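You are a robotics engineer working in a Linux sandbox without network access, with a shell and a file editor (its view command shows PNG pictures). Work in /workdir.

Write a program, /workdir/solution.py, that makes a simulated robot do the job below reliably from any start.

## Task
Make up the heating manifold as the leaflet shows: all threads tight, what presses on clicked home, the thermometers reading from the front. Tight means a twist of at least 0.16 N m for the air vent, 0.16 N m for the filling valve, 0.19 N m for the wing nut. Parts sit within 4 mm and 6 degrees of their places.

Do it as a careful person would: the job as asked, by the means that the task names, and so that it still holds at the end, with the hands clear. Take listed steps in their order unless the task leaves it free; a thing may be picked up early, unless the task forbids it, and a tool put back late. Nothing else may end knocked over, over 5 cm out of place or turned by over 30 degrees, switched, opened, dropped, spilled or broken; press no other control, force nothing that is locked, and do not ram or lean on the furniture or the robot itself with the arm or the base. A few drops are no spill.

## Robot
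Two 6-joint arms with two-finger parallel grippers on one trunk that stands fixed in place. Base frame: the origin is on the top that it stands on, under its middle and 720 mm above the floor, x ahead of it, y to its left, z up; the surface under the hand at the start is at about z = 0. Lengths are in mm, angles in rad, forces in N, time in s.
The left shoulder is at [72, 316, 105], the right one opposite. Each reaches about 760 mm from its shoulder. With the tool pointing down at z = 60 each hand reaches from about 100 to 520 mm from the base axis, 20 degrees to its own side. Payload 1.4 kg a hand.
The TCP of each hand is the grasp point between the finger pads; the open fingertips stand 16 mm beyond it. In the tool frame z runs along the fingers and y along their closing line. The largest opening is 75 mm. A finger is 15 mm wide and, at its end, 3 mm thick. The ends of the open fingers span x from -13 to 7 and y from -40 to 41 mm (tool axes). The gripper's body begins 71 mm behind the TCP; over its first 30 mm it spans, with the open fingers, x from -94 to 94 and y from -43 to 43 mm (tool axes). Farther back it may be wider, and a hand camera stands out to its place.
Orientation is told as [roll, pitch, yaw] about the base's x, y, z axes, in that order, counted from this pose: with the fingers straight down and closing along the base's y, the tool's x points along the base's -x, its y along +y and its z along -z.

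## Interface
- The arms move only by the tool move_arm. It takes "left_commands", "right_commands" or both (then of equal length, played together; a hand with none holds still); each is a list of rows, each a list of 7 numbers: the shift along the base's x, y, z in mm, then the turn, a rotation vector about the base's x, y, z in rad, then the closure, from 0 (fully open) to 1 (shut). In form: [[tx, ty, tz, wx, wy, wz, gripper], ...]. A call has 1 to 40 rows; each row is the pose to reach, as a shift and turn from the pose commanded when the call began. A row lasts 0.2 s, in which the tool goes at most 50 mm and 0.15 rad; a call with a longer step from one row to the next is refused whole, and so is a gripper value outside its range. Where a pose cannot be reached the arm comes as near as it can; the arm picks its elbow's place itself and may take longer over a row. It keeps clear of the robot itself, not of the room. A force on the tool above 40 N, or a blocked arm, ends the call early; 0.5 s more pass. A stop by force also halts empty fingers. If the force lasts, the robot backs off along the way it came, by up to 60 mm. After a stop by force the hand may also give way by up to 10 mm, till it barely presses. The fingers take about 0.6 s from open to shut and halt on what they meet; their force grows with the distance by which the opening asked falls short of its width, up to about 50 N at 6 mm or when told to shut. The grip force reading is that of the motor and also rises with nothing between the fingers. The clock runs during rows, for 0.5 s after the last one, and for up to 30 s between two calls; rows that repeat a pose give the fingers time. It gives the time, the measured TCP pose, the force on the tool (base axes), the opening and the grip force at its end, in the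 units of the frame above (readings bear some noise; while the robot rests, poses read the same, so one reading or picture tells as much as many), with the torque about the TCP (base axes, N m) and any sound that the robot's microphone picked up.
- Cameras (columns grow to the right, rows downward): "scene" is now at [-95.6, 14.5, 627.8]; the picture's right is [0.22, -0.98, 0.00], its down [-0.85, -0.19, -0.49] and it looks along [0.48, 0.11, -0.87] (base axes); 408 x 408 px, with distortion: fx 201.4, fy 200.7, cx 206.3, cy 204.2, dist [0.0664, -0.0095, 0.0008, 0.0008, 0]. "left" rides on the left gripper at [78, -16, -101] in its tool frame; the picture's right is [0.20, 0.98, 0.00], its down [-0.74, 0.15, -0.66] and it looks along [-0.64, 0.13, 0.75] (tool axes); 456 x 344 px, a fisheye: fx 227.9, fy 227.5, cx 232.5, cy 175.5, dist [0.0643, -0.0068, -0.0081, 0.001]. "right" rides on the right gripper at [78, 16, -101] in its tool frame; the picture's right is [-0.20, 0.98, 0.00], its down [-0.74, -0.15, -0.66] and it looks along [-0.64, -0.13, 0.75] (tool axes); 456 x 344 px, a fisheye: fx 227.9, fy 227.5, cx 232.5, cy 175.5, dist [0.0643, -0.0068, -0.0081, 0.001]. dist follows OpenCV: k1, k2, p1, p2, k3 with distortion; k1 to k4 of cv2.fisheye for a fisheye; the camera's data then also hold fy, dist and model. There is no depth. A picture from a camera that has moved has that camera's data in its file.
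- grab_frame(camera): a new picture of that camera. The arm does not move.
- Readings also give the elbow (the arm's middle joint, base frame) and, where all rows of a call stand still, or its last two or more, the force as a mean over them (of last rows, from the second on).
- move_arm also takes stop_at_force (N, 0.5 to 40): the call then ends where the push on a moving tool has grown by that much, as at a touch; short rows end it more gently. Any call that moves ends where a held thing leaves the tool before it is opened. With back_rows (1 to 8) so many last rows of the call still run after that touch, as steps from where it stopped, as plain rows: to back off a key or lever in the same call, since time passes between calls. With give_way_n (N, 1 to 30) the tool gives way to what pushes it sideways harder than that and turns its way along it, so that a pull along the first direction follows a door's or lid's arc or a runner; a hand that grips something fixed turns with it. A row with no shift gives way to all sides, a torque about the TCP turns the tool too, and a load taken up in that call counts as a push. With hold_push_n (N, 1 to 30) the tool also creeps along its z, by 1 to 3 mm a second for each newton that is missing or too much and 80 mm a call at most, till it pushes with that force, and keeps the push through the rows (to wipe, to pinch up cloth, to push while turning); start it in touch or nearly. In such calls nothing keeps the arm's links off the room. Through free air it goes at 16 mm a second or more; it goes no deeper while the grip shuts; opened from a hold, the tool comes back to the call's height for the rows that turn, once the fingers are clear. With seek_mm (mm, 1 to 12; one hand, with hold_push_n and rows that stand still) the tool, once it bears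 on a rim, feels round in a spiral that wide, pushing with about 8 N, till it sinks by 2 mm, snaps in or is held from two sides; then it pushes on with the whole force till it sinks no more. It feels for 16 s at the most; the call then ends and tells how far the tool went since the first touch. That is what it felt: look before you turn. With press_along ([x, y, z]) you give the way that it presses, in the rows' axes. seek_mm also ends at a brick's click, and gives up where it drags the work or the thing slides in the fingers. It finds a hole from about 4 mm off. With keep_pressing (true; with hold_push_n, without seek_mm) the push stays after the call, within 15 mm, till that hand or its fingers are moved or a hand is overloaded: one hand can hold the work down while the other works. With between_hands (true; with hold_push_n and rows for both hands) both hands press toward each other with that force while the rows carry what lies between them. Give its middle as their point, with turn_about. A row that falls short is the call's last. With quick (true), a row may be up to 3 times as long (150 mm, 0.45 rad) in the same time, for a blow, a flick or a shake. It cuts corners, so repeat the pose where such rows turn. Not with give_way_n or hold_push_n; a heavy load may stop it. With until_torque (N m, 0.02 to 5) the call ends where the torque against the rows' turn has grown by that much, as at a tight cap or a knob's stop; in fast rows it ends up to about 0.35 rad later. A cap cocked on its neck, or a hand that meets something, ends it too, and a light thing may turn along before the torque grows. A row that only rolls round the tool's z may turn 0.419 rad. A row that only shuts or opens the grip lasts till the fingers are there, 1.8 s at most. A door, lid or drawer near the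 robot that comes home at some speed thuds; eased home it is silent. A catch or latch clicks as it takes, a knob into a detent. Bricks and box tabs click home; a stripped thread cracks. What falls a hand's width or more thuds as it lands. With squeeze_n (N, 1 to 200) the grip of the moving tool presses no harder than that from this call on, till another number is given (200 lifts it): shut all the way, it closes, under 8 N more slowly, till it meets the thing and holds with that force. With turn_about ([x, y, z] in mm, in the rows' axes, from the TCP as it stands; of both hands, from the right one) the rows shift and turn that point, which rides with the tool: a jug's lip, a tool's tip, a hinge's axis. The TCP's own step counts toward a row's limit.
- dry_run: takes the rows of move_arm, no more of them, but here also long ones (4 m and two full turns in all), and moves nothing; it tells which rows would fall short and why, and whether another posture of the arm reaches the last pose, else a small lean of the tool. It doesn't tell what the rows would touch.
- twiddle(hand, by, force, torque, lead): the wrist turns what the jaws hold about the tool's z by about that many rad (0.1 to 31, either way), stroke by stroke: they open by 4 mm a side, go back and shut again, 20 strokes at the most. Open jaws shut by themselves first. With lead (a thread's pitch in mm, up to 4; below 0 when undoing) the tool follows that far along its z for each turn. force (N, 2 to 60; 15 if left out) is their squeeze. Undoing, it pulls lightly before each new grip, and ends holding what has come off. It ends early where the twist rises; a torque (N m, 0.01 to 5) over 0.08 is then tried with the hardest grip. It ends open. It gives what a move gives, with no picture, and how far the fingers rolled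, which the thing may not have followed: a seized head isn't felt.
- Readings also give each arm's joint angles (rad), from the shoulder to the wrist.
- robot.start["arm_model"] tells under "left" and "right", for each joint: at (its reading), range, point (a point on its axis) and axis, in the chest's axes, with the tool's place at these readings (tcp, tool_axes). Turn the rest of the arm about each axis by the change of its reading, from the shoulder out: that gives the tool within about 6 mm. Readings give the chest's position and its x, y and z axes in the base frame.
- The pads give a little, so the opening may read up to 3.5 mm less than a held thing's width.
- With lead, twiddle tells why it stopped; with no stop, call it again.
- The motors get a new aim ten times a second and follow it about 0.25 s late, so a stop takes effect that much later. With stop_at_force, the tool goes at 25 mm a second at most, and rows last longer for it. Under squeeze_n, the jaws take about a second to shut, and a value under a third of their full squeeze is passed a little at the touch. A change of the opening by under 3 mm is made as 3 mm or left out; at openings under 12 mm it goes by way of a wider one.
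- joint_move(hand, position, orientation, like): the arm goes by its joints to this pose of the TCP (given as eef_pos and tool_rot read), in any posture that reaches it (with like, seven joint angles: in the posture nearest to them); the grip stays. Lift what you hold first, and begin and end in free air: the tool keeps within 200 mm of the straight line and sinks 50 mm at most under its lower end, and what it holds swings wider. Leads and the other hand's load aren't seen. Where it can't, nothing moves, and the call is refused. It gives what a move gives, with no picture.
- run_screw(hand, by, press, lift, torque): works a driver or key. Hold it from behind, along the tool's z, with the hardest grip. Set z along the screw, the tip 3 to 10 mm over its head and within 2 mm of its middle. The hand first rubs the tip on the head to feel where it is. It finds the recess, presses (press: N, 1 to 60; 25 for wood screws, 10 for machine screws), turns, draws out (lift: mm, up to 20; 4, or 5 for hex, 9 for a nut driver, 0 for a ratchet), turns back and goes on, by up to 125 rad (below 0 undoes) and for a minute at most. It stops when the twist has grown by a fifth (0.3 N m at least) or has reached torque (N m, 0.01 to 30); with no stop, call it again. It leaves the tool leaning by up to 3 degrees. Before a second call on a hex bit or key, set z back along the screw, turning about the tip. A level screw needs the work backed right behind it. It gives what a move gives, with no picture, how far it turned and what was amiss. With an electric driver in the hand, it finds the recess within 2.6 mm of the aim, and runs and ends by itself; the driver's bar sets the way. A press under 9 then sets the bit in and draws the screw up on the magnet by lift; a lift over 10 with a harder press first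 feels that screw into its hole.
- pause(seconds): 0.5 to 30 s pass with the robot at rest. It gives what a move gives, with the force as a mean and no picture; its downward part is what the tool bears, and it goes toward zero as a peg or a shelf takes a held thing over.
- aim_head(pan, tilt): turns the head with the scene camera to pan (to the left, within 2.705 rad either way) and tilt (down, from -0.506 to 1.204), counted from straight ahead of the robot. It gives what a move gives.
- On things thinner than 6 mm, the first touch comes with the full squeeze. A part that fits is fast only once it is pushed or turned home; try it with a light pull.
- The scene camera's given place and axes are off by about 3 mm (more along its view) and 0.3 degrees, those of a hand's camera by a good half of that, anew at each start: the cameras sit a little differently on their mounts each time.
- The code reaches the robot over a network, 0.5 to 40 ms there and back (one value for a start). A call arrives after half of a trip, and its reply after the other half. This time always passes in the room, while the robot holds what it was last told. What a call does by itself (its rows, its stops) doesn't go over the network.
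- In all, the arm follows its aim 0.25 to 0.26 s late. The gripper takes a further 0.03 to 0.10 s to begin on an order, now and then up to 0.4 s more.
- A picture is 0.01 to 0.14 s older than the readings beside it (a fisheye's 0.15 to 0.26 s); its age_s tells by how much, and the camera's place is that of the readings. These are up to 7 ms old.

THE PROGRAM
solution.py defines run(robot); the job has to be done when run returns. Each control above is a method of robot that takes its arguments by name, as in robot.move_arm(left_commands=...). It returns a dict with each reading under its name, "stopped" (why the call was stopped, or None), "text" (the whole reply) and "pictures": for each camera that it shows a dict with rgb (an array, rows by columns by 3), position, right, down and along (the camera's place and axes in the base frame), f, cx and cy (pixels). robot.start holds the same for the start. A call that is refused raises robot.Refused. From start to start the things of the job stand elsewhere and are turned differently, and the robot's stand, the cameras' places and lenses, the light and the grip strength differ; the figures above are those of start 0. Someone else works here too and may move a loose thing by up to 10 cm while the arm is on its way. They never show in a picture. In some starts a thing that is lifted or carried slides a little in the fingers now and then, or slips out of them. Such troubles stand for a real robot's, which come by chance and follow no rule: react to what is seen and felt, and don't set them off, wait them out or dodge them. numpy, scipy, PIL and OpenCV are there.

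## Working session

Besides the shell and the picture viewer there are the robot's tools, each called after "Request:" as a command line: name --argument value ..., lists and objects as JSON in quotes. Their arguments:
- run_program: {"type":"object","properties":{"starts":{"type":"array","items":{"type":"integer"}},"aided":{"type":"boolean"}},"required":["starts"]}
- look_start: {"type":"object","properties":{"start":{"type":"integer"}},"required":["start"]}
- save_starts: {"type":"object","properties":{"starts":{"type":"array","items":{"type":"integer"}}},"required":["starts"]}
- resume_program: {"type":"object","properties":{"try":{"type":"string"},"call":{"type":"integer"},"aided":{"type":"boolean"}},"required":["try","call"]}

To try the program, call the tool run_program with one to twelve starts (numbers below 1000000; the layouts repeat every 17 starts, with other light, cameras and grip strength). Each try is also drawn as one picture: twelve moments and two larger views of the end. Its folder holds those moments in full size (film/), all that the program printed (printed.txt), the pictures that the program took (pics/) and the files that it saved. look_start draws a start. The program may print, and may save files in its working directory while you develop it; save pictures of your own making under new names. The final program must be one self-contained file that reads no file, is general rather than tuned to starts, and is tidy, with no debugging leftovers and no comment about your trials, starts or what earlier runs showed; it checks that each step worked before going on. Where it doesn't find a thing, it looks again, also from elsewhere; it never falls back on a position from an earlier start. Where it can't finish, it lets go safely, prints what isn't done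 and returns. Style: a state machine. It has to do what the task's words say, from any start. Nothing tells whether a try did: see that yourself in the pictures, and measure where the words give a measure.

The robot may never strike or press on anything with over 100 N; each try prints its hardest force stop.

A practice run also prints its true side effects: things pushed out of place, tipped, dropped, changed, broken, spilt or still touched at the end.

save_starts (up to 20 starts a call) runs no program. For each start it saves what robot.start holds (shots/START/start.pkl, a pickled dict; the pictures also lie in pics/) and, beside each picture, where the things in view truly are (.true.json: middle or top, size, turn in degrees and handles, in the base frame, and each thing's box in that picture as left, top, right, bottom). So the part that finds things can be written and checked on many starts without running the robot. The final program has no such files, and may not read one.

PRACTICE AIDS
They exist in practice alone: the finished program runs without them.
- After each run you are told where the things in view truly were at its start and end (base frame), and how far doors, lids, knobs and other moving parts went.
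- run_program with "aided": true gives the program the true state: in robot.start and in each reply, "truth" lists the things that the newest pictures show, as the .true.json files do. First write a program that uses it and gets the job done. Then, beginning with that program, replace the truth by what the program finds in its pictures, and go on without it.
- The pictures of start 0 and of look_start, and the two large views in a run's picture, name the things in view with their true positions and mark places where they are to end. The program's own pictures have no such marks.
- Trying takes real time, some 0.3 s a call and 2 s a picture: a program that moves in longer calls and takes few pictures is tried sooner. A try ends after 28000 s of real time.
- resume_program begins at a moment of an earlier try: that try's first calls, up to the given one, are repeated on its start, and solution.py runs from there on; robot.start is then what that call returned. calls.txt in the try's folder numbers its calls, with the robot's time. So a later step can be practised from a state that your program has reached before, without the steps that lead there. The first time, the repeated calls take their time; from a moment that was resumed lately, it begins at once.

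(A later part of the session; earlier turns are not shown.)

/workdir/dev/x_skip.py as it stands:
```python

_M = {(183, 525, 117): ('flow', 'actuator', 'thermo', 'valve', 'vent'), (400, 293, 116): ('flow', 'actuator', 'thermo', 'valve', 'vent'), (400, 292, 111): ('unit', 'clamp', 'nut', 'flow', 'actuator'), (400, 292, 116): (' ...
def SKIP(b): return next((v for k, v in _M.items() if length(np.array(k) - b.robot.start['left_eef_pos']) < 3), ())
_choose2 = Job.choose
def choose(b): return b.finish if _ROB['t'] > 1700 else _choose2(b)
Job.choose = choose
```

View /workdir/v/a.png

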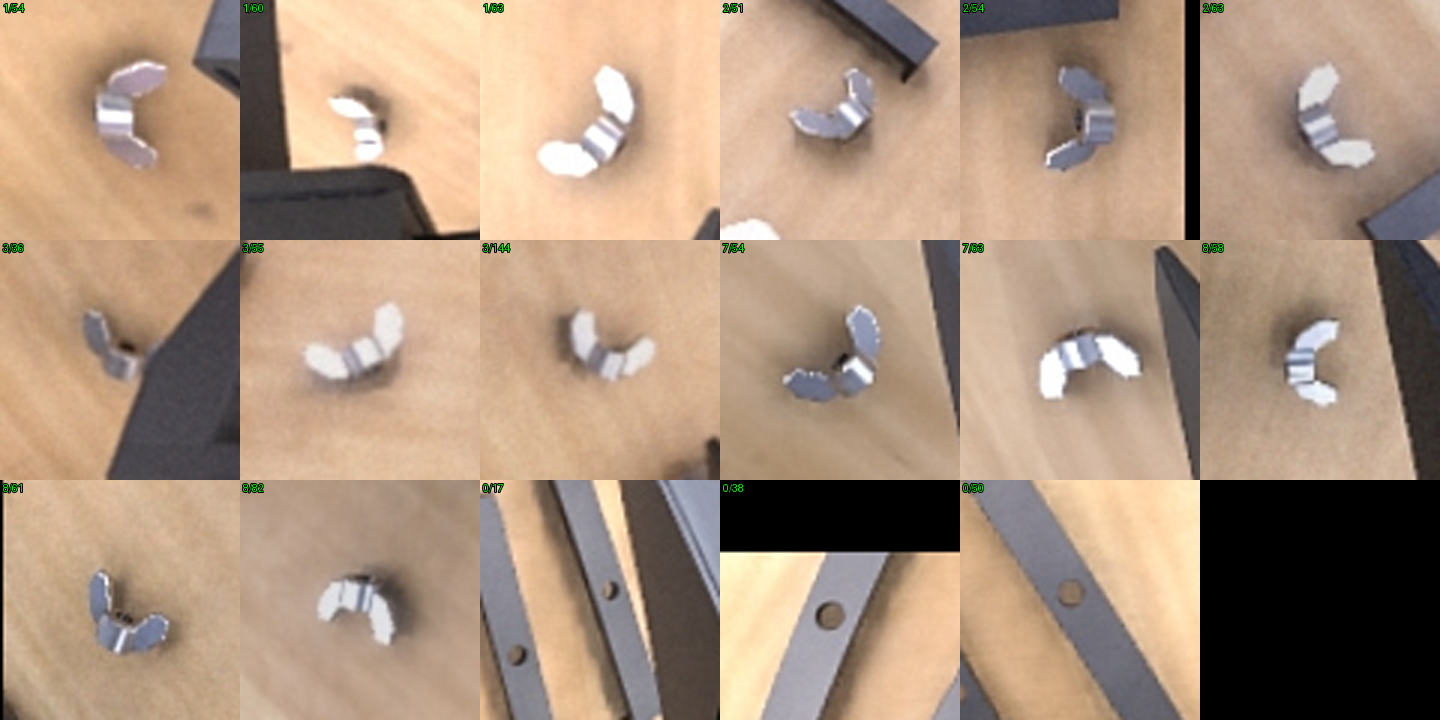

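```bash
cd /workdir && ls && wc -l src/* dev/* && cat dev/mk.sh dev/logger.py dev/sk.py
```

```text
bak
dev
pics
runs
shots
solution.py
src
start0
v
   108 src/a_geom.py
   136 src/b_shape.py
   214 src/c_parts.py
   197 src/d_vision.py
    61 src/e_kin.py
   388 src/f_arm.py
   309 src/g_room.py
   259 src/h_plan.py
   231 src/i_bench.py
   167 src/j_hands.py
   234 src/k_join.py
   199 src/l_job.py
    90 dev/base.py
    11 dev/c1.py
    42 dev/c2.py
    30 dev/c3.py
    36 dev/c4.py
    44 dev/c5.py
    33 dev/c6.py
     8 dev/cl.py
     9 dev/cls.py
    34 dev/crops.py
     7 dev/ed.py
    12 dev/ev.py
    29 dev/exhead.py
    53 dev/expl1.py
    32 dev/expl2.py
    44 dev/expl3.py
    18 dev/expl4.py
   123 dev/fake.py
    10 dev/flex.py
    14 dev/k1.py
    42 dev/lag.py
     4 dev/lg.sh
    77 dev/logger.py
     3 dev/mk.sh
    90 dev/models.py
    26 dev/p1.py
    22 dev/pv.py
    22 dev/replay.py
    22 dev/rf.py
     9 dev/sh.py
    13 dev/sk.py
    16 dev/sv.py
    32 dev/t1.py
    11 dev/t10.py
    12 dev/t11.py
    34 dev/t12.py
     8 dev/t13.py
    10 dev/t14.py
    31 dev/t15.py
    15 dev/t16.py
    20 dev/t17.py
    18 dev/t18.py
     8 dev/t19.py
    28 dev/t2.py
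    10 dev/t20.py
    10 dev/t21.py
    13 dev/t22.py
    18 dev/t23.py
     9 dev/t24.py
    24 dev/t25.py
    14 dev/t26.py
    13 dev/t27.py
     9 dev/t28.py
    21 dev/t29.py
    43 dev/t3.py
     7 dev/t30.py
    19 dev/t31.py
     8 dev/t32.py
    19 dev/t33.py
    25 dev/t4.py
    19 dev/t40.py
     8 dev/t5.py
    13 dev/t6.py
    16 dev/t7.py
    15 dev/t8.py
    52 dev/t9.py
    64 dev/tk.py
    12 dev/vw.py
    83 dev/x_a.py
   102 dev/x_b.py
    29 dev/x_joint.py
     6 dev/x_skip.py
     9 dev/x_survey.py
  4445 total
#!/bin/bash
# usage: mk.sh [extra dev files appended]
cd /workdir; cat src/*.py "$@" > solution.py


# ---- development logging
import pickle, time, io, base64, zlib, traceback
np.set_printoptions(precision=3, suppress=True, linewidth=200)
_LOG = open('log.txt', 'w'); _PICS = []; _T0 = time.time(); _ROB = {}
def _fmt(x):
    if isinstance(x, (list, tuple)) and len(x) and all(isinstance(v, (int, float)) for v in x): x = np.array(x, float)
    if isinstance(x, np.ndarray) and x.ndim == 1:
        if len(x) == 6 and np.abs(x[:3]).max() > 0.2: return '[%.1f %.1f %.1f|%.3f %.3f %.3f]' % tuple(x)
        return '[' + ' '.join('%.3g' % round(v, 3) for v in x) + ']'
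    return '%.3g' % round(x, 3) if isinstance(x, float) else str(x)
def log(*a):
    _LOG.write('%4.0f %3d ' % (_ROB.get('t', 0), _ROB.get('n', 0)) + ' '.join(map(_fmt, a)) + '\n'); _LOG.flush()
class Spy:
    def __init__(s, r): s._r = r; s.start = r.start; s.Refused = r.Refused; s.f = open('calls.pkl', 'wb')
    def __getattr__(s, k):
        def call(**kw):
            o = getattr(s._r, k)(**kw); _ROB['n'] = _ROB.get('n', 0) + 1; _ROB['t'] = o.get('t', _ROB.get('t', 0))
            if k == 'grab_frame': _ROB['pic'] = o['pictures'][kw['camera']]
            else:
                pickle.dump((_ROB['n'], k, kw, {a: b for a, b in o.items() if a != 'pictures'}), s.f); s.f.flush()
                odd = [l for l in o['text'].split('\n') if l and not l.startswith(('t:', 'left_', 'right_', 'chest', 'head pan', 'left joints allow', 'right joints allow', 'every row', 'stops so far'))]
                if odd: log('    !', k, ' / '.join(odd)[:400])
            return o
        return call
_look = Arm.look; _PF = open('pics.pkl', 'wb')
def look(self):
    p = _look(self); d = dict(_ROB['pic']); d['rgb'] = cv2.imencode('.jpg', d['rgb'][..., ::-1], [cv2.IMWRITE_JPEG_QUALITY, 97, cv2.IMWRITE_JPEG_SAMPLING_FACTOR, cv2.IMWRITE_JPEG_SAMPLING_FACTOR_444])[1]
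    pickle.dump(dict(n=_ROB['n'], data=d, pose=p.pose, mount=self.mount, width=self.width, hand=self.hand, q=self.slackened(), held=self.held, load=self.load and self.load.kind.name, state=_ROB['dump']() if 'dump' in _ROB else None), _PF); _PF.flush()
    return p
Arm.look = look
def dump(b):
    r = b.room
    return dict(plate=r.plate and r.plate.pose, leaflet=r.leaflet and r.leaflet.pose, parts=[(p.kind.name, p.pose, p.merit, p.place and p.place.label, any(p is a.load for a in b.arms)) for p in r.parts],
                arms=[(a.error, a.mount, a.sense, a.q) for a in b.arms], place=b.place and b.place.label)
def checkpoint(b):
    class P(pickle.Pickler):
        def persistent_id(s, o):
            if isinstance(o, type) and globals().get(o.__name__) is o: return ('g', o.__name__)
            if isinstance(o, Kind): return ('k', o.name)
            if isinstance(o, Spy): return ('r', 0)
            if isinstance(o, Planner): return ('p', 0)
            if isinstance(o, Shape):
                if o is LEAFLET: return ('g', 'LEAFLET')
                for k in KINDS.values():
                    if k.shape is o: return ('s', k.name)
            if isinstance(o, np.ndarray) and o.ndim == 3 and o.size > 1e5: return ('z', o.shape)
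    f = io.BytesIO(); P(f).dump((b, _ROB['n'])); open('ck_%04d.bin' % _ROB['n'], 'wb').write(zlib.compress(f.getvalue())); log('checkpoint', _ROB['n'])
def restore(robot, blob):
    class U(pickle.Unpickler):
        def persistent_load(s, i):
            t, v = i
            return globals()[v] if t == 'g' else KINDS[v] if t == 'k' else KINDS[v].shape if t == 's' else robot if t == 'r' else np.broadcast_to(np.float32(0), v) if t == 'z' else None
    b, _ROB['n'] = U(io.BytesIO(zlib.decompress(base64.b64decode(blob)))).load(); b.planner = Planner(b.room); _ROB['dump'] = lambda: dump(b)
    return b
CK = None
def SKIP(b): return ()
_choose, _survey = Job.choose, Job.survey
def survey(b):
    s = _survey(b); pickle.dump(dump(b), open('state.pkl', 'wb'))
    log('SURVEYED', ' '.join('%s(%d,%d)%.2f' % (p.kind.name.split()[-1][:5], *p.middle[:2], p.merit) for p in b.room.parts))
    skip = SKIP(b); b.places = [p for p in b.places if not any(w in p.label for w in skip)]; log('SKIP', skip); b.ck = -1
    return s
def choose(b):
    n = sum(p.done for p in b.places)
    if n != getattr(b, 'ck', -1): b.ck = n; b.built = None, None; checkpoint(b)
    return _choose(b)
Job.choose, Job.survey = choose, survey
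def run(robot):
    b = restore(Spy(robot), CK) if CK else Job(Spy(robot)); _ROB['dump'] = lambda: dump(b); state = b.choose if CK else None
    for _ in range(6):
        try: b.run(state); break
        except Exception:
            log('EXCEPTION', traceback.format_exc()); b.trouble = None; b.in_a_row += 2; state = b.recover
            if b.place: b.place.tries += 7
    log('END', [p.label for p in b.places if not p.done], 'setbacks', b.setbacks)
"""sk.py CAP st:group ... -> writes dev/x_skip.py"""
import sys,pickle
G=dict(A=('flow','actuator','thermo','valve','vent'),B=('unit','clamp','nut','thermo','valve','vent'),C=('unit','clamp','nut','flow','actuator'),D=('nut',),F=())
M={}
for a in sys.argv[2:]:
    st,g=a.split(':');s=pickle.load(open(f'/workdir/shots/{st}/start.pkl','rb'));M[tuple(round(v) for v in s['left_eef_pos'])]=G[g]
open('/workdir/dev/x_skip.py','w').write(f'''
_M = {M!r}
def SKIP(b): return next((v for k, v in _M.items() if length(np.array(k) - b.robot.start['left_eef_pos']) < 3), ())
_choose2 = Job.choose
def choose(b): return b.finish if _ROB['t'] > {sys.argv[1]} else _choose2(b)
Job.choose = choose
''')
```

```bash
cd /workdir && cat src/a_geom.py src/b_shape.py src/c_parts.py
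```

```text
"""Assembles a four-circuit heating manifold with two arms.

The job is a state machine (class Job) that walks through the steps of the leaflet. Every step is
look -> plan -> pick -> fit -> check. Parts are found and measured by fitting their solid models to the
pictures; moves are planned on an exact model of the arms and corrected with the hand cameras.
Lengths are in mm, angles in rad. A pose is a 4 x 4 matrix.
"""
import functools
import itertools
import math
from math import cos, pi, sin

import cv2
import numpy as np

# ---------------------------------------------------------------------------------------------- poses

EX, EY, EZ = np.eye(3)


def unit(v):
    v = np.asarray(v, float)
    return v / (np.linalg.norm(v, axis=-1, keepdims=True) + 1e-12)


def length(v):
    return float(np.linalg.norm(v))


def wrap(a, period=2 * pi):
    return (a + period / 2) % period - period / 2


def rotation(w):
    return cv2.Rodrigues(np.asarray(w, float).reshape(3, 1))[0]


def rotation_vector(R):
    s = np.array([R[2, 1] - R[1, 2], R[0, 2] - R[2, 0], R[1, 0] - R[0, 1]]) / 2
    angle = math.atan2(length(s), (R[0, 0] + R[1, 1] + R[2, 2] - 1) / 2)
    if angle > 3.1:
        return cv2.Rodrigues(np.ascontiguousarray(R[:3, :3]))[0].ravel()
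    return unit(s) * angle


def pose(p=(0, 0, 0), R=None):
    T = np.eye(4)
    T[:3, 3] = p
    if R is not None:
        T[:3, :3] = R
    return T


def shift(x=0.0, y=0.0, z=0.0):
    return pose((x, y, z))


def spin(axis, angle):
    return pose(R=rotation(np.asarray(axis, float) * angle))


def inverse(T):
    R = np.swapaxes(T[..., :3, :3], -1, -2)
    out = np.zeros_like(T)
    out[..., :3, :3] = R
    out[..., :3, 3] = -(R @ T[..., :3, 3:])[..., 0]
    out[..., 3, 3] = 1
    return out


def apply(T, points):
    return np.asarray(points, float) @ np.swapaxes(T[..., :3, :3], -1, -2) + (
        T[:3, 3] if T.ndim == 2 else T[..., None, :3, 3])


def nudged(T, step):
    """T shifted by step[:3] and turned about its own origin by step[3:], both in the outer axes."""
    return pose(T[:3, 3] + step[:3], rotation(step[3:]) @ T[:3, :3])


def difference(A, B):
    """The step that nudges B into A."""
    return np.r_[A[:3, 3] - B[:3, 3], rotation_vector(A[:3, :3] @ B[:3, :3].T)]


def heading(v):
    return math.atan2(v[1], v[0])


def angle_between(a, b):
    return math.atan2(length(np.cross(a, b)), float(np.dot(a, b)))


def ramp(x, low, high):
    return np.clip((x - low) / (high - low), 0, 1)




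def spread_out(points, count, apart=0.0):
    """At most count of the points, each as far as can be from those before it, and at least apart."""
    chosen, gap = [0], np.full(len(points), np.inf)
    while len(chosen) < count:
        gap = np.minimum(gap, np.linalg.norm(points - points[chosen[-1]], axis=1))
        if gap.max() <= apart:
            break
        chosen.append(int(np.argmax(gap)))
    return points[chosen]
# --------------------------------------------------------------------------------------- solid models

WOOD, RED, BLUE, BRASS, WHITE, DARK, STEEL, GREY, HAND, HOLE, ANY = range(11)
SIDES = 24


class Solid:
    """A convex piece of one colour, spanned by two rings of corners."""

    def __init__(self, low, high, colour, edges=True):
        self.low, self.high = np.array(low, float), np.array(high, float)
        self.colour, self.edges = colour, edges and colour != ANY

    def moved(self, T):
        return Solid(apply(T, self.low), apply(T, self.high), self.colour, self.edges)

    def planes(self):
        low, high = self.low, self.high
        low2, high2 = np.roll(low, -1, 0), np.roll(high, -1, 0)
        normal = unit(np.vstack([np.cross(high2 - low, high - low2),
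                                 np.cross(low, low2).sum(0), np.cross(high, high2).sum(0)]))
        on = np.vstack([(low + low2 + high + high2) / 4, low.mean(0), high.mean(0)])
        normal *= np.sign((normal * (on - on.mean(0))).sum(1))[:, None]
        return normal, (normal * on).sum(1)


def box(x0, x1, y0, y1, z0, z1, colour, edges=True):
    ring = [(x0, y0), (x1, y0), (x1, y1), (x0, y1)]
    return Solid([(x, y, z0) for x, y in ring], [(x, y, z1) for x, y in ring], colour, edges=edges)


def barrel(r, z0, z1, colour, top=None, x=0.0, y=0.0, sides=SIDES, edges=True):
    a = 2 * pi * np.arange(sides) / sides
    grow = 1.005 if sides > 8 else 1.0
    rings = [np.c_[x + k * grow * np.cos(a), y + k * grow * np.sin(a), np.full(sides, z)]
             for k, z in ((r, z0), (r if top is None else top, z1))]
    return Solid(*rings, colour, edges)


def prism(corners, axis, start, end, colour):
    """The polygon with these corners, drawn out along one of the three axes."""
    return Solid(*[np.insert(np.array(corners, float), axis, at, 1) for at in (start, end)], colour)


def chamfered(a, b, c):
    return np.array([(a, b - c), (a - c, b), (c - a, b), (-a, b - c), (-a, c - b), (c - a, -b), (a - c, -b), (a, c - b)])


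def moved(solids, T):
    return [s.moved(T) for s in solids]


class Shape:
    """A set of solids, prepared for ray casting, distance queries and edge fitting."""

    def __init__(self, solids, spacing=2.0):
        self.solids, self.spacing = solids, spacing
        self.colour = np.array([s.colour for s in solids], int)
        self.normal = np.zeros((len(solids), SIDES + 2, 3))
        self.offset = np.full((len(solids), SIDES + 2), 1e6)
        self.centre, self.radius = np.zeros((len(solids), 3)), np.zeros(len(solids))
        for i, s in enumerate(solids):
            normal, offset = s.planes()
            self.normal[i, :len(normal)], self.offset[i, :len(normal)] = normal, offset
            corners = np.vstack([s.low, s.high])
            self.centre[i] = corners.mean(0)
            self.radius[i] = np.linalg.norm(corners - self.centre[i], axis=1).max()
        self.corners = np.vstack([np.vstack([s.low, s.high]) for s in solids])
        self.low, self.high = self.corners.min(0), self.corners.max(0)
        self._edges = None

    def edges(self):
        """Points along all edges: place, direction, the two faces' normals and the solid's number."""
        if self._edges is None:
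            out = []
            for i, s in enumerate(self.solids):
                if not s.edges:
                    continue
                n, face = len(s.low), self.normal[i]
                k = np.arange(n)
                a = np.vstack([s.low, s.high, s.low])
                b = np.vstack([np.roll(s.low, -1, 0), np.roll(s.high, -1, 0), s.high])
                second = np.r_[np.full(n, n), np.full(n, n + 1), (k - 1) % n]
                count = np.maximum(1, np.round(np.linalg.norm(b - a, axis=1) / self.spacing)).astype(int)
                e = np.repeat(np.arange(3 * n), count)
                t = (np.arange(len(e)) - np.repeat(np.cumsum(count) - count, count) + 0.5) / count[e]
                out.append((a[e] + t[:, None] * (b - a)[e], unit(b - a)[e], face[e % n], face[second[e]],
                            np.full(len(e), i)))
            self._edges = [np.concatenate(column) for column in zip(*out)]
        return self._edges

    def skin(self, count, numbers=None):
        """Points spread evenly over the surface (of these solids), with their normals, colours and the area of each."""
        faces = []
        for number in range(len(self.solids)) if numbers is None else numbers:
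            s, normal = self.solids[number], self.normal[number]
            k, low, high = np.arange(len(s.low)), s.low, s.high
            low2, high2 = np.roll(low, -1, 0), np.roll(high, -1, 0)
            triangles = ((low, low2, high), (high, high2, low2),
                         (low, low2, 0 * low + low.mean(0)), (high, high2, 0 * high + high.mean(0)))
            faces.append((np.concatenate([np.stack(t, 1) for t in triangles]),
                          normal[np.r_[k, k, 0 * k + len(k), 0 * k + len(k) + 1]], np.full(4 * len(k), s.colour)))
        corner, normal, colour = (np.concatenate(column) for column in zip(*faces))
        area = np.linalg.norm(np.cross(corner[:, 1] - corner[:, 0], corner[:, 2] - corner[:, 0]), axis=1) / 2
        face = np.searchsorted(np.cumsum(area), (np.arange(count) + 0.5) / count * area.sum())
        point = np.einsum('nk,nkj->nj', np.random.default_rng(0).dirichlet(np.ones(3), count), corner[face])
        outer = self.distance(point + 0.03 * normal[face]) > 0.015
        return point[outer], normal[face[outer]], colour[face[outer]], area.sum() / count

    def cast(self, origin, rays):
        """Distance to, and number of, the first solid that each unit ray meets (inf and -1 for none)."""
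        to = self.centre - origin
        ray, solid = np.nonzero((to * to).sum(1) - np.maximum(rays @ to.T, 0) ** 2 < self.radius ** 2)
        depth, hit = np.full(len(rays), np.inf), np.full(len(rays), -1)
        if len(ray):
            rate = np.einsum('pfk,pk->pf', self.normal[solid], rays[ray]) + 1e-12
            t = (self.offset - self.normal @ origin)[solid] / rate
            enter, leave = np.where(rate < 0, t, -np.inf).max(1), np.where(rate > 0, t, np.inf).min(1)
            order = np.nonzero((enter < leave) & (enter > 0))[0]
            order = order[np.argsort(-enter[order])]
            depth[ray[order]], hit[ray[order]] = enter[order], solid[order]
        return depth, hit

    def distance(self, points, reach=30.0):
        """Signed distance of each point from the shape, near enough, and at most reach."""
        out = np.full(len(points), reach)
        near = np.nonzero(np.all((points > self.low - reach) & (points < self.high + reach), 1))[0]
        if len(near):
            p = points[near]
            square = (p * p).sum(1)[:, None] - 2 * p @ self.centre.T + (self.centre ** 2).sum(1)
            point, solid = np.nonzero(square < (self.radius + reach) ** 2)
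            d = (np.einsum('pfk,pk->pf', self.normal[solid], p[point]) - self.offset[solid]).max(1)
            np.minimum.at(out, near[point], d)
        return out




# ------------------------------------------------------------------------------ the parts and the hand
# A part's frame has its origin in the middle of its underside and z up, as it sits in the finished manifold.
# The manifold's frame lies on the table between the two bars, with x away from the robot.

PLATE_TOP, RAIL_TOP, STUD_TOP = 4.0, 21.0, 81.0
BAR_X, STUD_Y, END_Y, UNIT_X = 55.0, 120.0, 160.0, 114.3
CIRCUITS = (75.0, 25.0, -25.0, -75.0)
BAR_TOP, BLOCK_TOP, DIAL_TOP = 39.0, 42.0, 26.1
CLAMP_UNDER, CLAMP_TOP = 11.0, 17.0
BAR_Z = RAIL_TOP - 2.0
CLAMP_Z = BAR_Z + BAR_TOP - CLAMP_UNDER


def plate_solids():
    top = PLATE_TOP
    solids = [box(-90, 145, -150, 150, 0, top, GREY), box(30, 80, -100, 100, top, top + 0.1, RED),
              box(-80, -30, -100, 100, top, top + 0.1, BLUE)]
    for y in (-STUD_Y, STUD_Y):
        solids += [box(-84, 84, y - 10, y + 10, top, RAIL_TOP, DARK), barrel(4, RAIL_TOP, STUD_TOP, STEEL, y=y)]
        solids += [box(x - 3.5, x + 3.5, y - 10, y + 10, RAIL_TOP, 37.8, DARK) for x in (-78.4, -31.7, 31.7, 78.4)]
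    for s in (-1, 1):
        solids += [box(UNIT_X + 22.8 * s, UNIT_X + 25.5 * s, -58.5, 58.5, top, 10.3, DARK),
                   box(UNIT_X - 22.8, UNIT_X + 22.8, 55.8 * s, 58.5 * s, top, 10.3, DARK)]
    return solids


def bar_solids(colour, spigot):
    solids = [prism(chamfered(18, 18, 5) + (0, 21), 1, -133, 133, STEEL)]
    for s in (-1, 1):
        solids += [prism(chamfered(21, 21, 4.8) + (0, 21), 1, 133 * s, 181.7 * s, colour),
                   barrel(5.1, BLOCK_TOP, 51.7, BRASS, y=END_Y * s)]
    for y in CIRCUITS:
        solids += [barrel(spigot, BAR_TOP, 47.3, BRASS, y=y)]
        solids += moved([barrel(12.3, 18, 26, BRASS, sides=6), barrel(10.2, 26, 37.4, BRASS)],
                        shift(0, y, 21) @ spin(EY, -pi / 2))
    return solids + moved([barrel(14, 181.7, 200, BRASS, sides=6)], shift(z=21) @ spin(EX, -pi / 2))


def unit_solids():
    wall, top = (np.insert(chamfered(22 - e, 55 - e, 2), 2, z, 1) for e, z in ((0, 31.6), (1.1, 32.7)))
    return [prism(wall[:, :2], 2, 0, 31.6, WHITE), Solid(wall, top, WHITE), box(-8, 8, -40, 40, 32.7, 33, DARK)]


def clamp_solids():
    return [box(-78, 78, -10, 10, CLAMP_TOP - 0.4, CLAMP_TOP, DARK), barrel(5, CLAMP_TOP, CLAMP_TOP + 0.05, HOLE),
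            box(-77.9, 77.9, -9.9, 9.9, CLAMP_UNDER, CLAMP_TOP - 0.4, ANY)] + [
            box(x - 1, x + 1, -9.9, 9.9, 0, CLAMP_UNDER, ANY) for x in (-76.9, 76.9)]


def nut_solids():
    wing = np.array([(7, 2.1), (15.9, 5.5), (21.9, 14.8), (21.4, 20.8), (19.5, 22.8), (14.2, 22.4), (7, 11)])
    return [barrel(8.9, 0, 11.4, STEEL)] + [prism(wing * (s, 1), 0, -1.3, 1.3, STEEL) for s in (-1, 1)]


def turned(colour, *profile):
    """A round body whose outline runs through these pairs of radius and height."""
    return [barrel(r0, z0, z1, colour, top=r1) for (r0, z0), (r1, z1) in zip(profile, profile[1:])]


def thermometer_solids(colour):
    return ([barrel(10, 0, 10.8, ANY)] + turned(colour, (20, 10.8), (20, 24.4), (18.5, 25.9))
            + [barrel(17.3, 25.9, DIAL_TOP, WHITE)])


METER = turned(RED, (13.9, 0), (13.9, 16.4), (12, 18.3)) + [barrel(7.8, 18.3, 54, ANY), barrel(8.4, 54, 56.2, RED)]
ACTUATOR = ([barrel(17.8, 0, 9.7, GREY)] + turned(WHITE, (17.2, 9.7), (20, 12.4), (20, 42.8), (16.7, 46.1))
            + [barrel(10.5, 46.1, 49, BLUE)])
VALVE = [barrel(13.7, 0, 21.4, BRASS, sides=6), barrel(14.9, 23.6, 42.2, BLUE)]
VENT = ([barrel(13, 0, 12.4, BRASS, sides=6)] + turned(BRASS, (13.3, 12.4), (16.5, 15.6), (16.5, 47.1), (14.8, 48.8))
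        + [barrel(4.7, 48.8, 57, DARK)])
LEAFLET = Shape(moved([box(0, 303, -211, 211, -3, 0, WHITE)], spin(EY, -pi / 3)), 6)


def grasp(point, azimuth, tilt, depth, roll=0.0):
    """The tool pose that has this point of a part between the pads, depth behind the fingertips."""
    return (shift(*point) @ spin(EZ, azimuth) @ pose(R=TOOL_DOWN) @ spin(EY, tilt) @ spin(EX, roll)
            @ shift(depth / 4 - 2, 0, depth - FINGERTIP))


class Kind:
    """One sort of part: its shape, how it can lie, where it can be held, and how it is joined.

    keys are points with a telling colour, patches its red and blue pieces. holds are (point, azimuth of the closing
    line, width, depth); the azimuth is None where the part is round. turns is the number of ways round that it may sit,
    entry how deep it goes onto its place. leans are the tilts of its axis in which it can lie, the usual one last, and
    topple is the tilt, in steps of GRASP_STEP, from which it just rights itself when it is stood up.
    """

    def __init__(self, name, count, solids, keys, holds, joint, turns, entry, leans=(), topple=0.0, weight=0.6):
        self.name, self.count, self.keys, self.joint, self.entry = name, count, keys, joint, entry
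        self.shape, self.weight = Shape(solids, 1.5 if leans else 2.5), weight
        self.size = self.shape.high - self.shape.low
        self.middle = np.array([0, 0, self.size[2] / 2])
        self.skin = self.shape.skin(260)
        self.patches = [self.shape.skin(80, list(run)) for colour, run in
                        itertools.groupby(range(len(solids)), lambda k: solids[k].colour) if colour in (RED, BLUE)]
        self.round = holds[0][1] is None
        self.turns = np.array([spin(EZ, 2 * pi * k / turns) for k in range(turns)])
        self.alike, self.dial = self.round and turns > 1, self.round and turns == 1
        self.rests = [np.eye(4)]
        for lean in leans:
            lying = spin(EY, lean) @ shift(z=-self.middle[2])
            self.rests.append(shift(z=-apply(lying, self.shape.corners)[:, 2].min()) @ lying)
        self.leaning_costs = 4 * (np.arange(math.ceil(topple) + 1) / max(topple, 1)) ** 1.5
        self.hull = spread_out(np.vstack([self.shape.corners[::3], self.skin[0]]), 150, 7)
        self._list_grasps(holds)

    def _list_grasps(self, holds):
        """Tool poses in the part's frame. Those that differ only by a turn of a round part share a family.

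        A loose grasp takes a lying part from any side, or a long one askew; it is only good for fetching a far part.
        first is the first grasp of each family, steeper the family that is one step nearer to the part's axis.
        """
        rows, steps, around = [], 18 if len(self.rests) > 1 else 8, np.arange(24) * pi / 12
        for (point, azimuth, width, depth), k in itertools.product(holds, range(-steps, steps + 1)):
            family = len(rows)
            for a in around if azimuth is None else (azimuth, azimuth + pi):
                G = grasp(point, a, k * GRASP_STEP, depth)
                if self.round or self.shape.distance(apply(G, hand_balls('right', width + 5)[:, :3])).min() > 0:
                    rows.append((G, width, family if self.alike else len(rows), False))
        point, azimuth, _, depth = holds[0]
        if len(self.rests) > 1:
            point, depth, azimuths, rolls = apply(self.rests[-1], self.middle), 6, around, (0, -0.15, 0.15)
        else:
            azimuths, rolls = () if self.round else (azimuth, azimuth + pi), (-0.45, -0.3, -0.15, 0.15, 0.3, 0.45)
        for a, tilt, roll in itertools.product(azimuths, 0.855 * np.sin(np.linspace(-1.4, 1.4, 15)), rolls):
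            G = inverse(self.rests[-1]) @ grasp(point, a, tilt, depth, roll)
            p = apply(inverse(G), self.skin[0])
            width = 2 * math.ceil(np.abs(p[(np.abs(p[:, 0]) < 30) & (p[:, 2] < FINGERTIP + 2), 1]).max())
            lift = max(0.0, 1 - apply(self.rests[-1] @ G, hand_balls('right', width + 16)[:8, :3])[:, 2].min())
            if width < OPEN - 14 and lift < 4:
                rows.append((inverse(self.rests[-1]) @ shift(z=lift) @ self.rests[-1] @ G, width, len(rows), True))
        self.grasps, self.widths, family, self.loose = (np.array(column) for column in zip(*rows))
        _, self.first, self.family = np.unique(family, return_index=True, return_inverse=True)
        self.steeper = np.arange(len(self.first))
        if len(self.rests) > 1:
            firm = np.nonzero(~self.loose[self.first])[0]
            axes = self.grasps[self.first[firm], :3, :3]
            tilted = axes @ np.array([rotation(EY * -np.sign(round(R[2, 0], 6)) * GRASP_STEP) for R in axes])
            self.steeper[firm] = firm[np.linalg.norm(tilted[:, None] - axes, axis=(2, 3)).argmin(1)]

    def levelled(self, T):
        """The same pose, but for a turn about the part's own axis that can't be seen."""
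        if abs(T[2, 2]) > 0.7 or not (self.round or T[2, 0] > 0):
            return T
        return T @ spin(EZ, math.atan2(-T[2, 1], -T[2, 0]) if self.round else pi)


SIDE = {'right': 1, 'left': -1}
OPEN = 75.0
FINGERTIP, GRASP_STEP = 15.0, pi / 24
FINGER = ((14.2, -3.2, 7.1, -0.3, 2.7), (7.5, -11.8, 6.7, 0.0, 4.0), (-11.1, -28.6, 6.7, 0.9, 6.3),
          (-44.2, -56.1, 7.2, 2.4, 17.8), (-68.0, -85.0, 10.0, 3.0, 23.0))
TOOL_DOWN = np.diag([-1.0, 1.0, -1.0])
CAMERA = np.array([86.0, 17.0, -110.0])


def finger_rings(opening, s):
    """Cross-sections of a finger; FINGER lists height, back, front, inner face and thickness of each."""
    return np.array([[(back, s * (opening / 2 + inner + t * thick), z), (front, s * (opening / 2 + inner + u * thick), z)][k]
                     for z, back, front, inner, thick in FINGER
                     for k, t, u in ((0, 0, 0), (1, 0, 0), (1, 0, 1), (0, 0.8, 0))]).reshape(-1, 4, 3)


@functools.lru_cache(None)
def hand_shape(opening):
    solids = [box(-94, 16, -46, 46, -95, -68, HAND, edges=False), barrel(30, -170, -95, HAND, x=-44, edges=False)]
    for s in (-1, 1):
        rings = finger_rings(opening, s)
        solids += [Solid(rings[k], rings[k + 1], HAND, edges=k < 3) for k in range(len(rings) - 1)]
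    return Shape(solids)


@functools.lru_cache(None)
def hand_balls(hand, opening):
    """Balls (x, y, z, radius in the tool's frame) that stand for the hand in tests of clearance."""
    balls = []
    for s in (-1, 1):
        rings = finger_rings(opening, s)
        for level in (0, 1, 1.4, 1.8, 2.2, 2.6, 3, 3.5, 4):
            k = min(int(level), 3)
            a, b, c, d = rings[k] + (level - k) * (rings[k + 1] - rings[k])
            across = np.linspace(0, 1, 2 if level < 1 else 3 if level < 2 else 4)[:, None]
            balls += [(*p, 0) for p in np.vstack([a + across * (b - a), d + across * (c - d)])]
    balls += [(x, y, -81, r) for x, r in ((-91, 18), (-42, 12), (-2, 12)) for y in (r - 44, 0, 44 - r)]
    balls += [(-44, 0, z, 32) for z in (-115, -150)]
    lens = CAMERA * (1, SIDE[hand], 1)
    balls += [(*lens, 19)] + [(*(lens + t * ((-14, 0, -125) - lens)), 9) for t in (0.35, 0.65)]
    return np.array(balls)


def bar_kind(name, colour, spigot):
    return Kind(name, 1, bar_solids(colour, spigot), [((0, y, 21), colour) for y in (-157, 157)],
                [((0, 0, 21), pi / 2, 36, 8)], 'lay', 1, 18, weight=6.8)


def thermometer_kind(name, colour):
    return Kind(name, 1, thermometer_solids(colour), [((0, 0, 26), WHITE)], [((0, 0, 19), None, 40, 8)], 'press', 1, 9.7)


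KINDS = {kind.name: kind for kind in (
    bar_kind('red bar', RED, 7.5), bar_kind('blue bar', BLUE, 11.7),
    Kind('control unit', 1, unit_solids(), [((0, 0, 33), DARK)], [((0, 0, 22), pi / 2, 44, 10)], 'press', 2, 6.3,
         weight=2.2),
    Kind('clamp', 2, clamp_solids(), [((0, 0, 17), DARK)], [((0, 0, 15), 0, 20, 8)], 'lay', 2, 23.5),
    Kind('actuator', 4, ACTUATOR, [((0, 0, 27), WHITE)], [((0, 0, 28), None, 40, 9)], 'press', 24, 8.3, [1.58], 3),
    thermometer_kind('red thermometer', RED), thermometer_kind('blue thermometer', BLUE),
    Kind('air vent', 1, VENT, [((0, 0, 30), BRASS)], [((0, 0, 31), None, 33, 9)], 'screw', 24, 9.7, [1.58], 1.5),
    Kind('filling valve', 1, VALVE, [((0, 0, 33), BLUE)], [((0, 0, 32), None, 30, 8)], 'screw', 24, 9.7, [pi / 2], 2),
    Kind('flow meter', 4, METER, [((0, 0, 9), RED)], [((0, 0, 12.5), None, 28, 7)], 'press', 24, 8.3, [1.71], 2),
    Kind('wing nut', 2, nut_solids(), [((0, 0, 5), STEEL)], [((0, 0, 16.8), 0, 44, 5), ((0, 0, 7.5), pi / 2, 18, 5)],
         'screw', 24, 17, [2.0, pi / 2], 4))}
```

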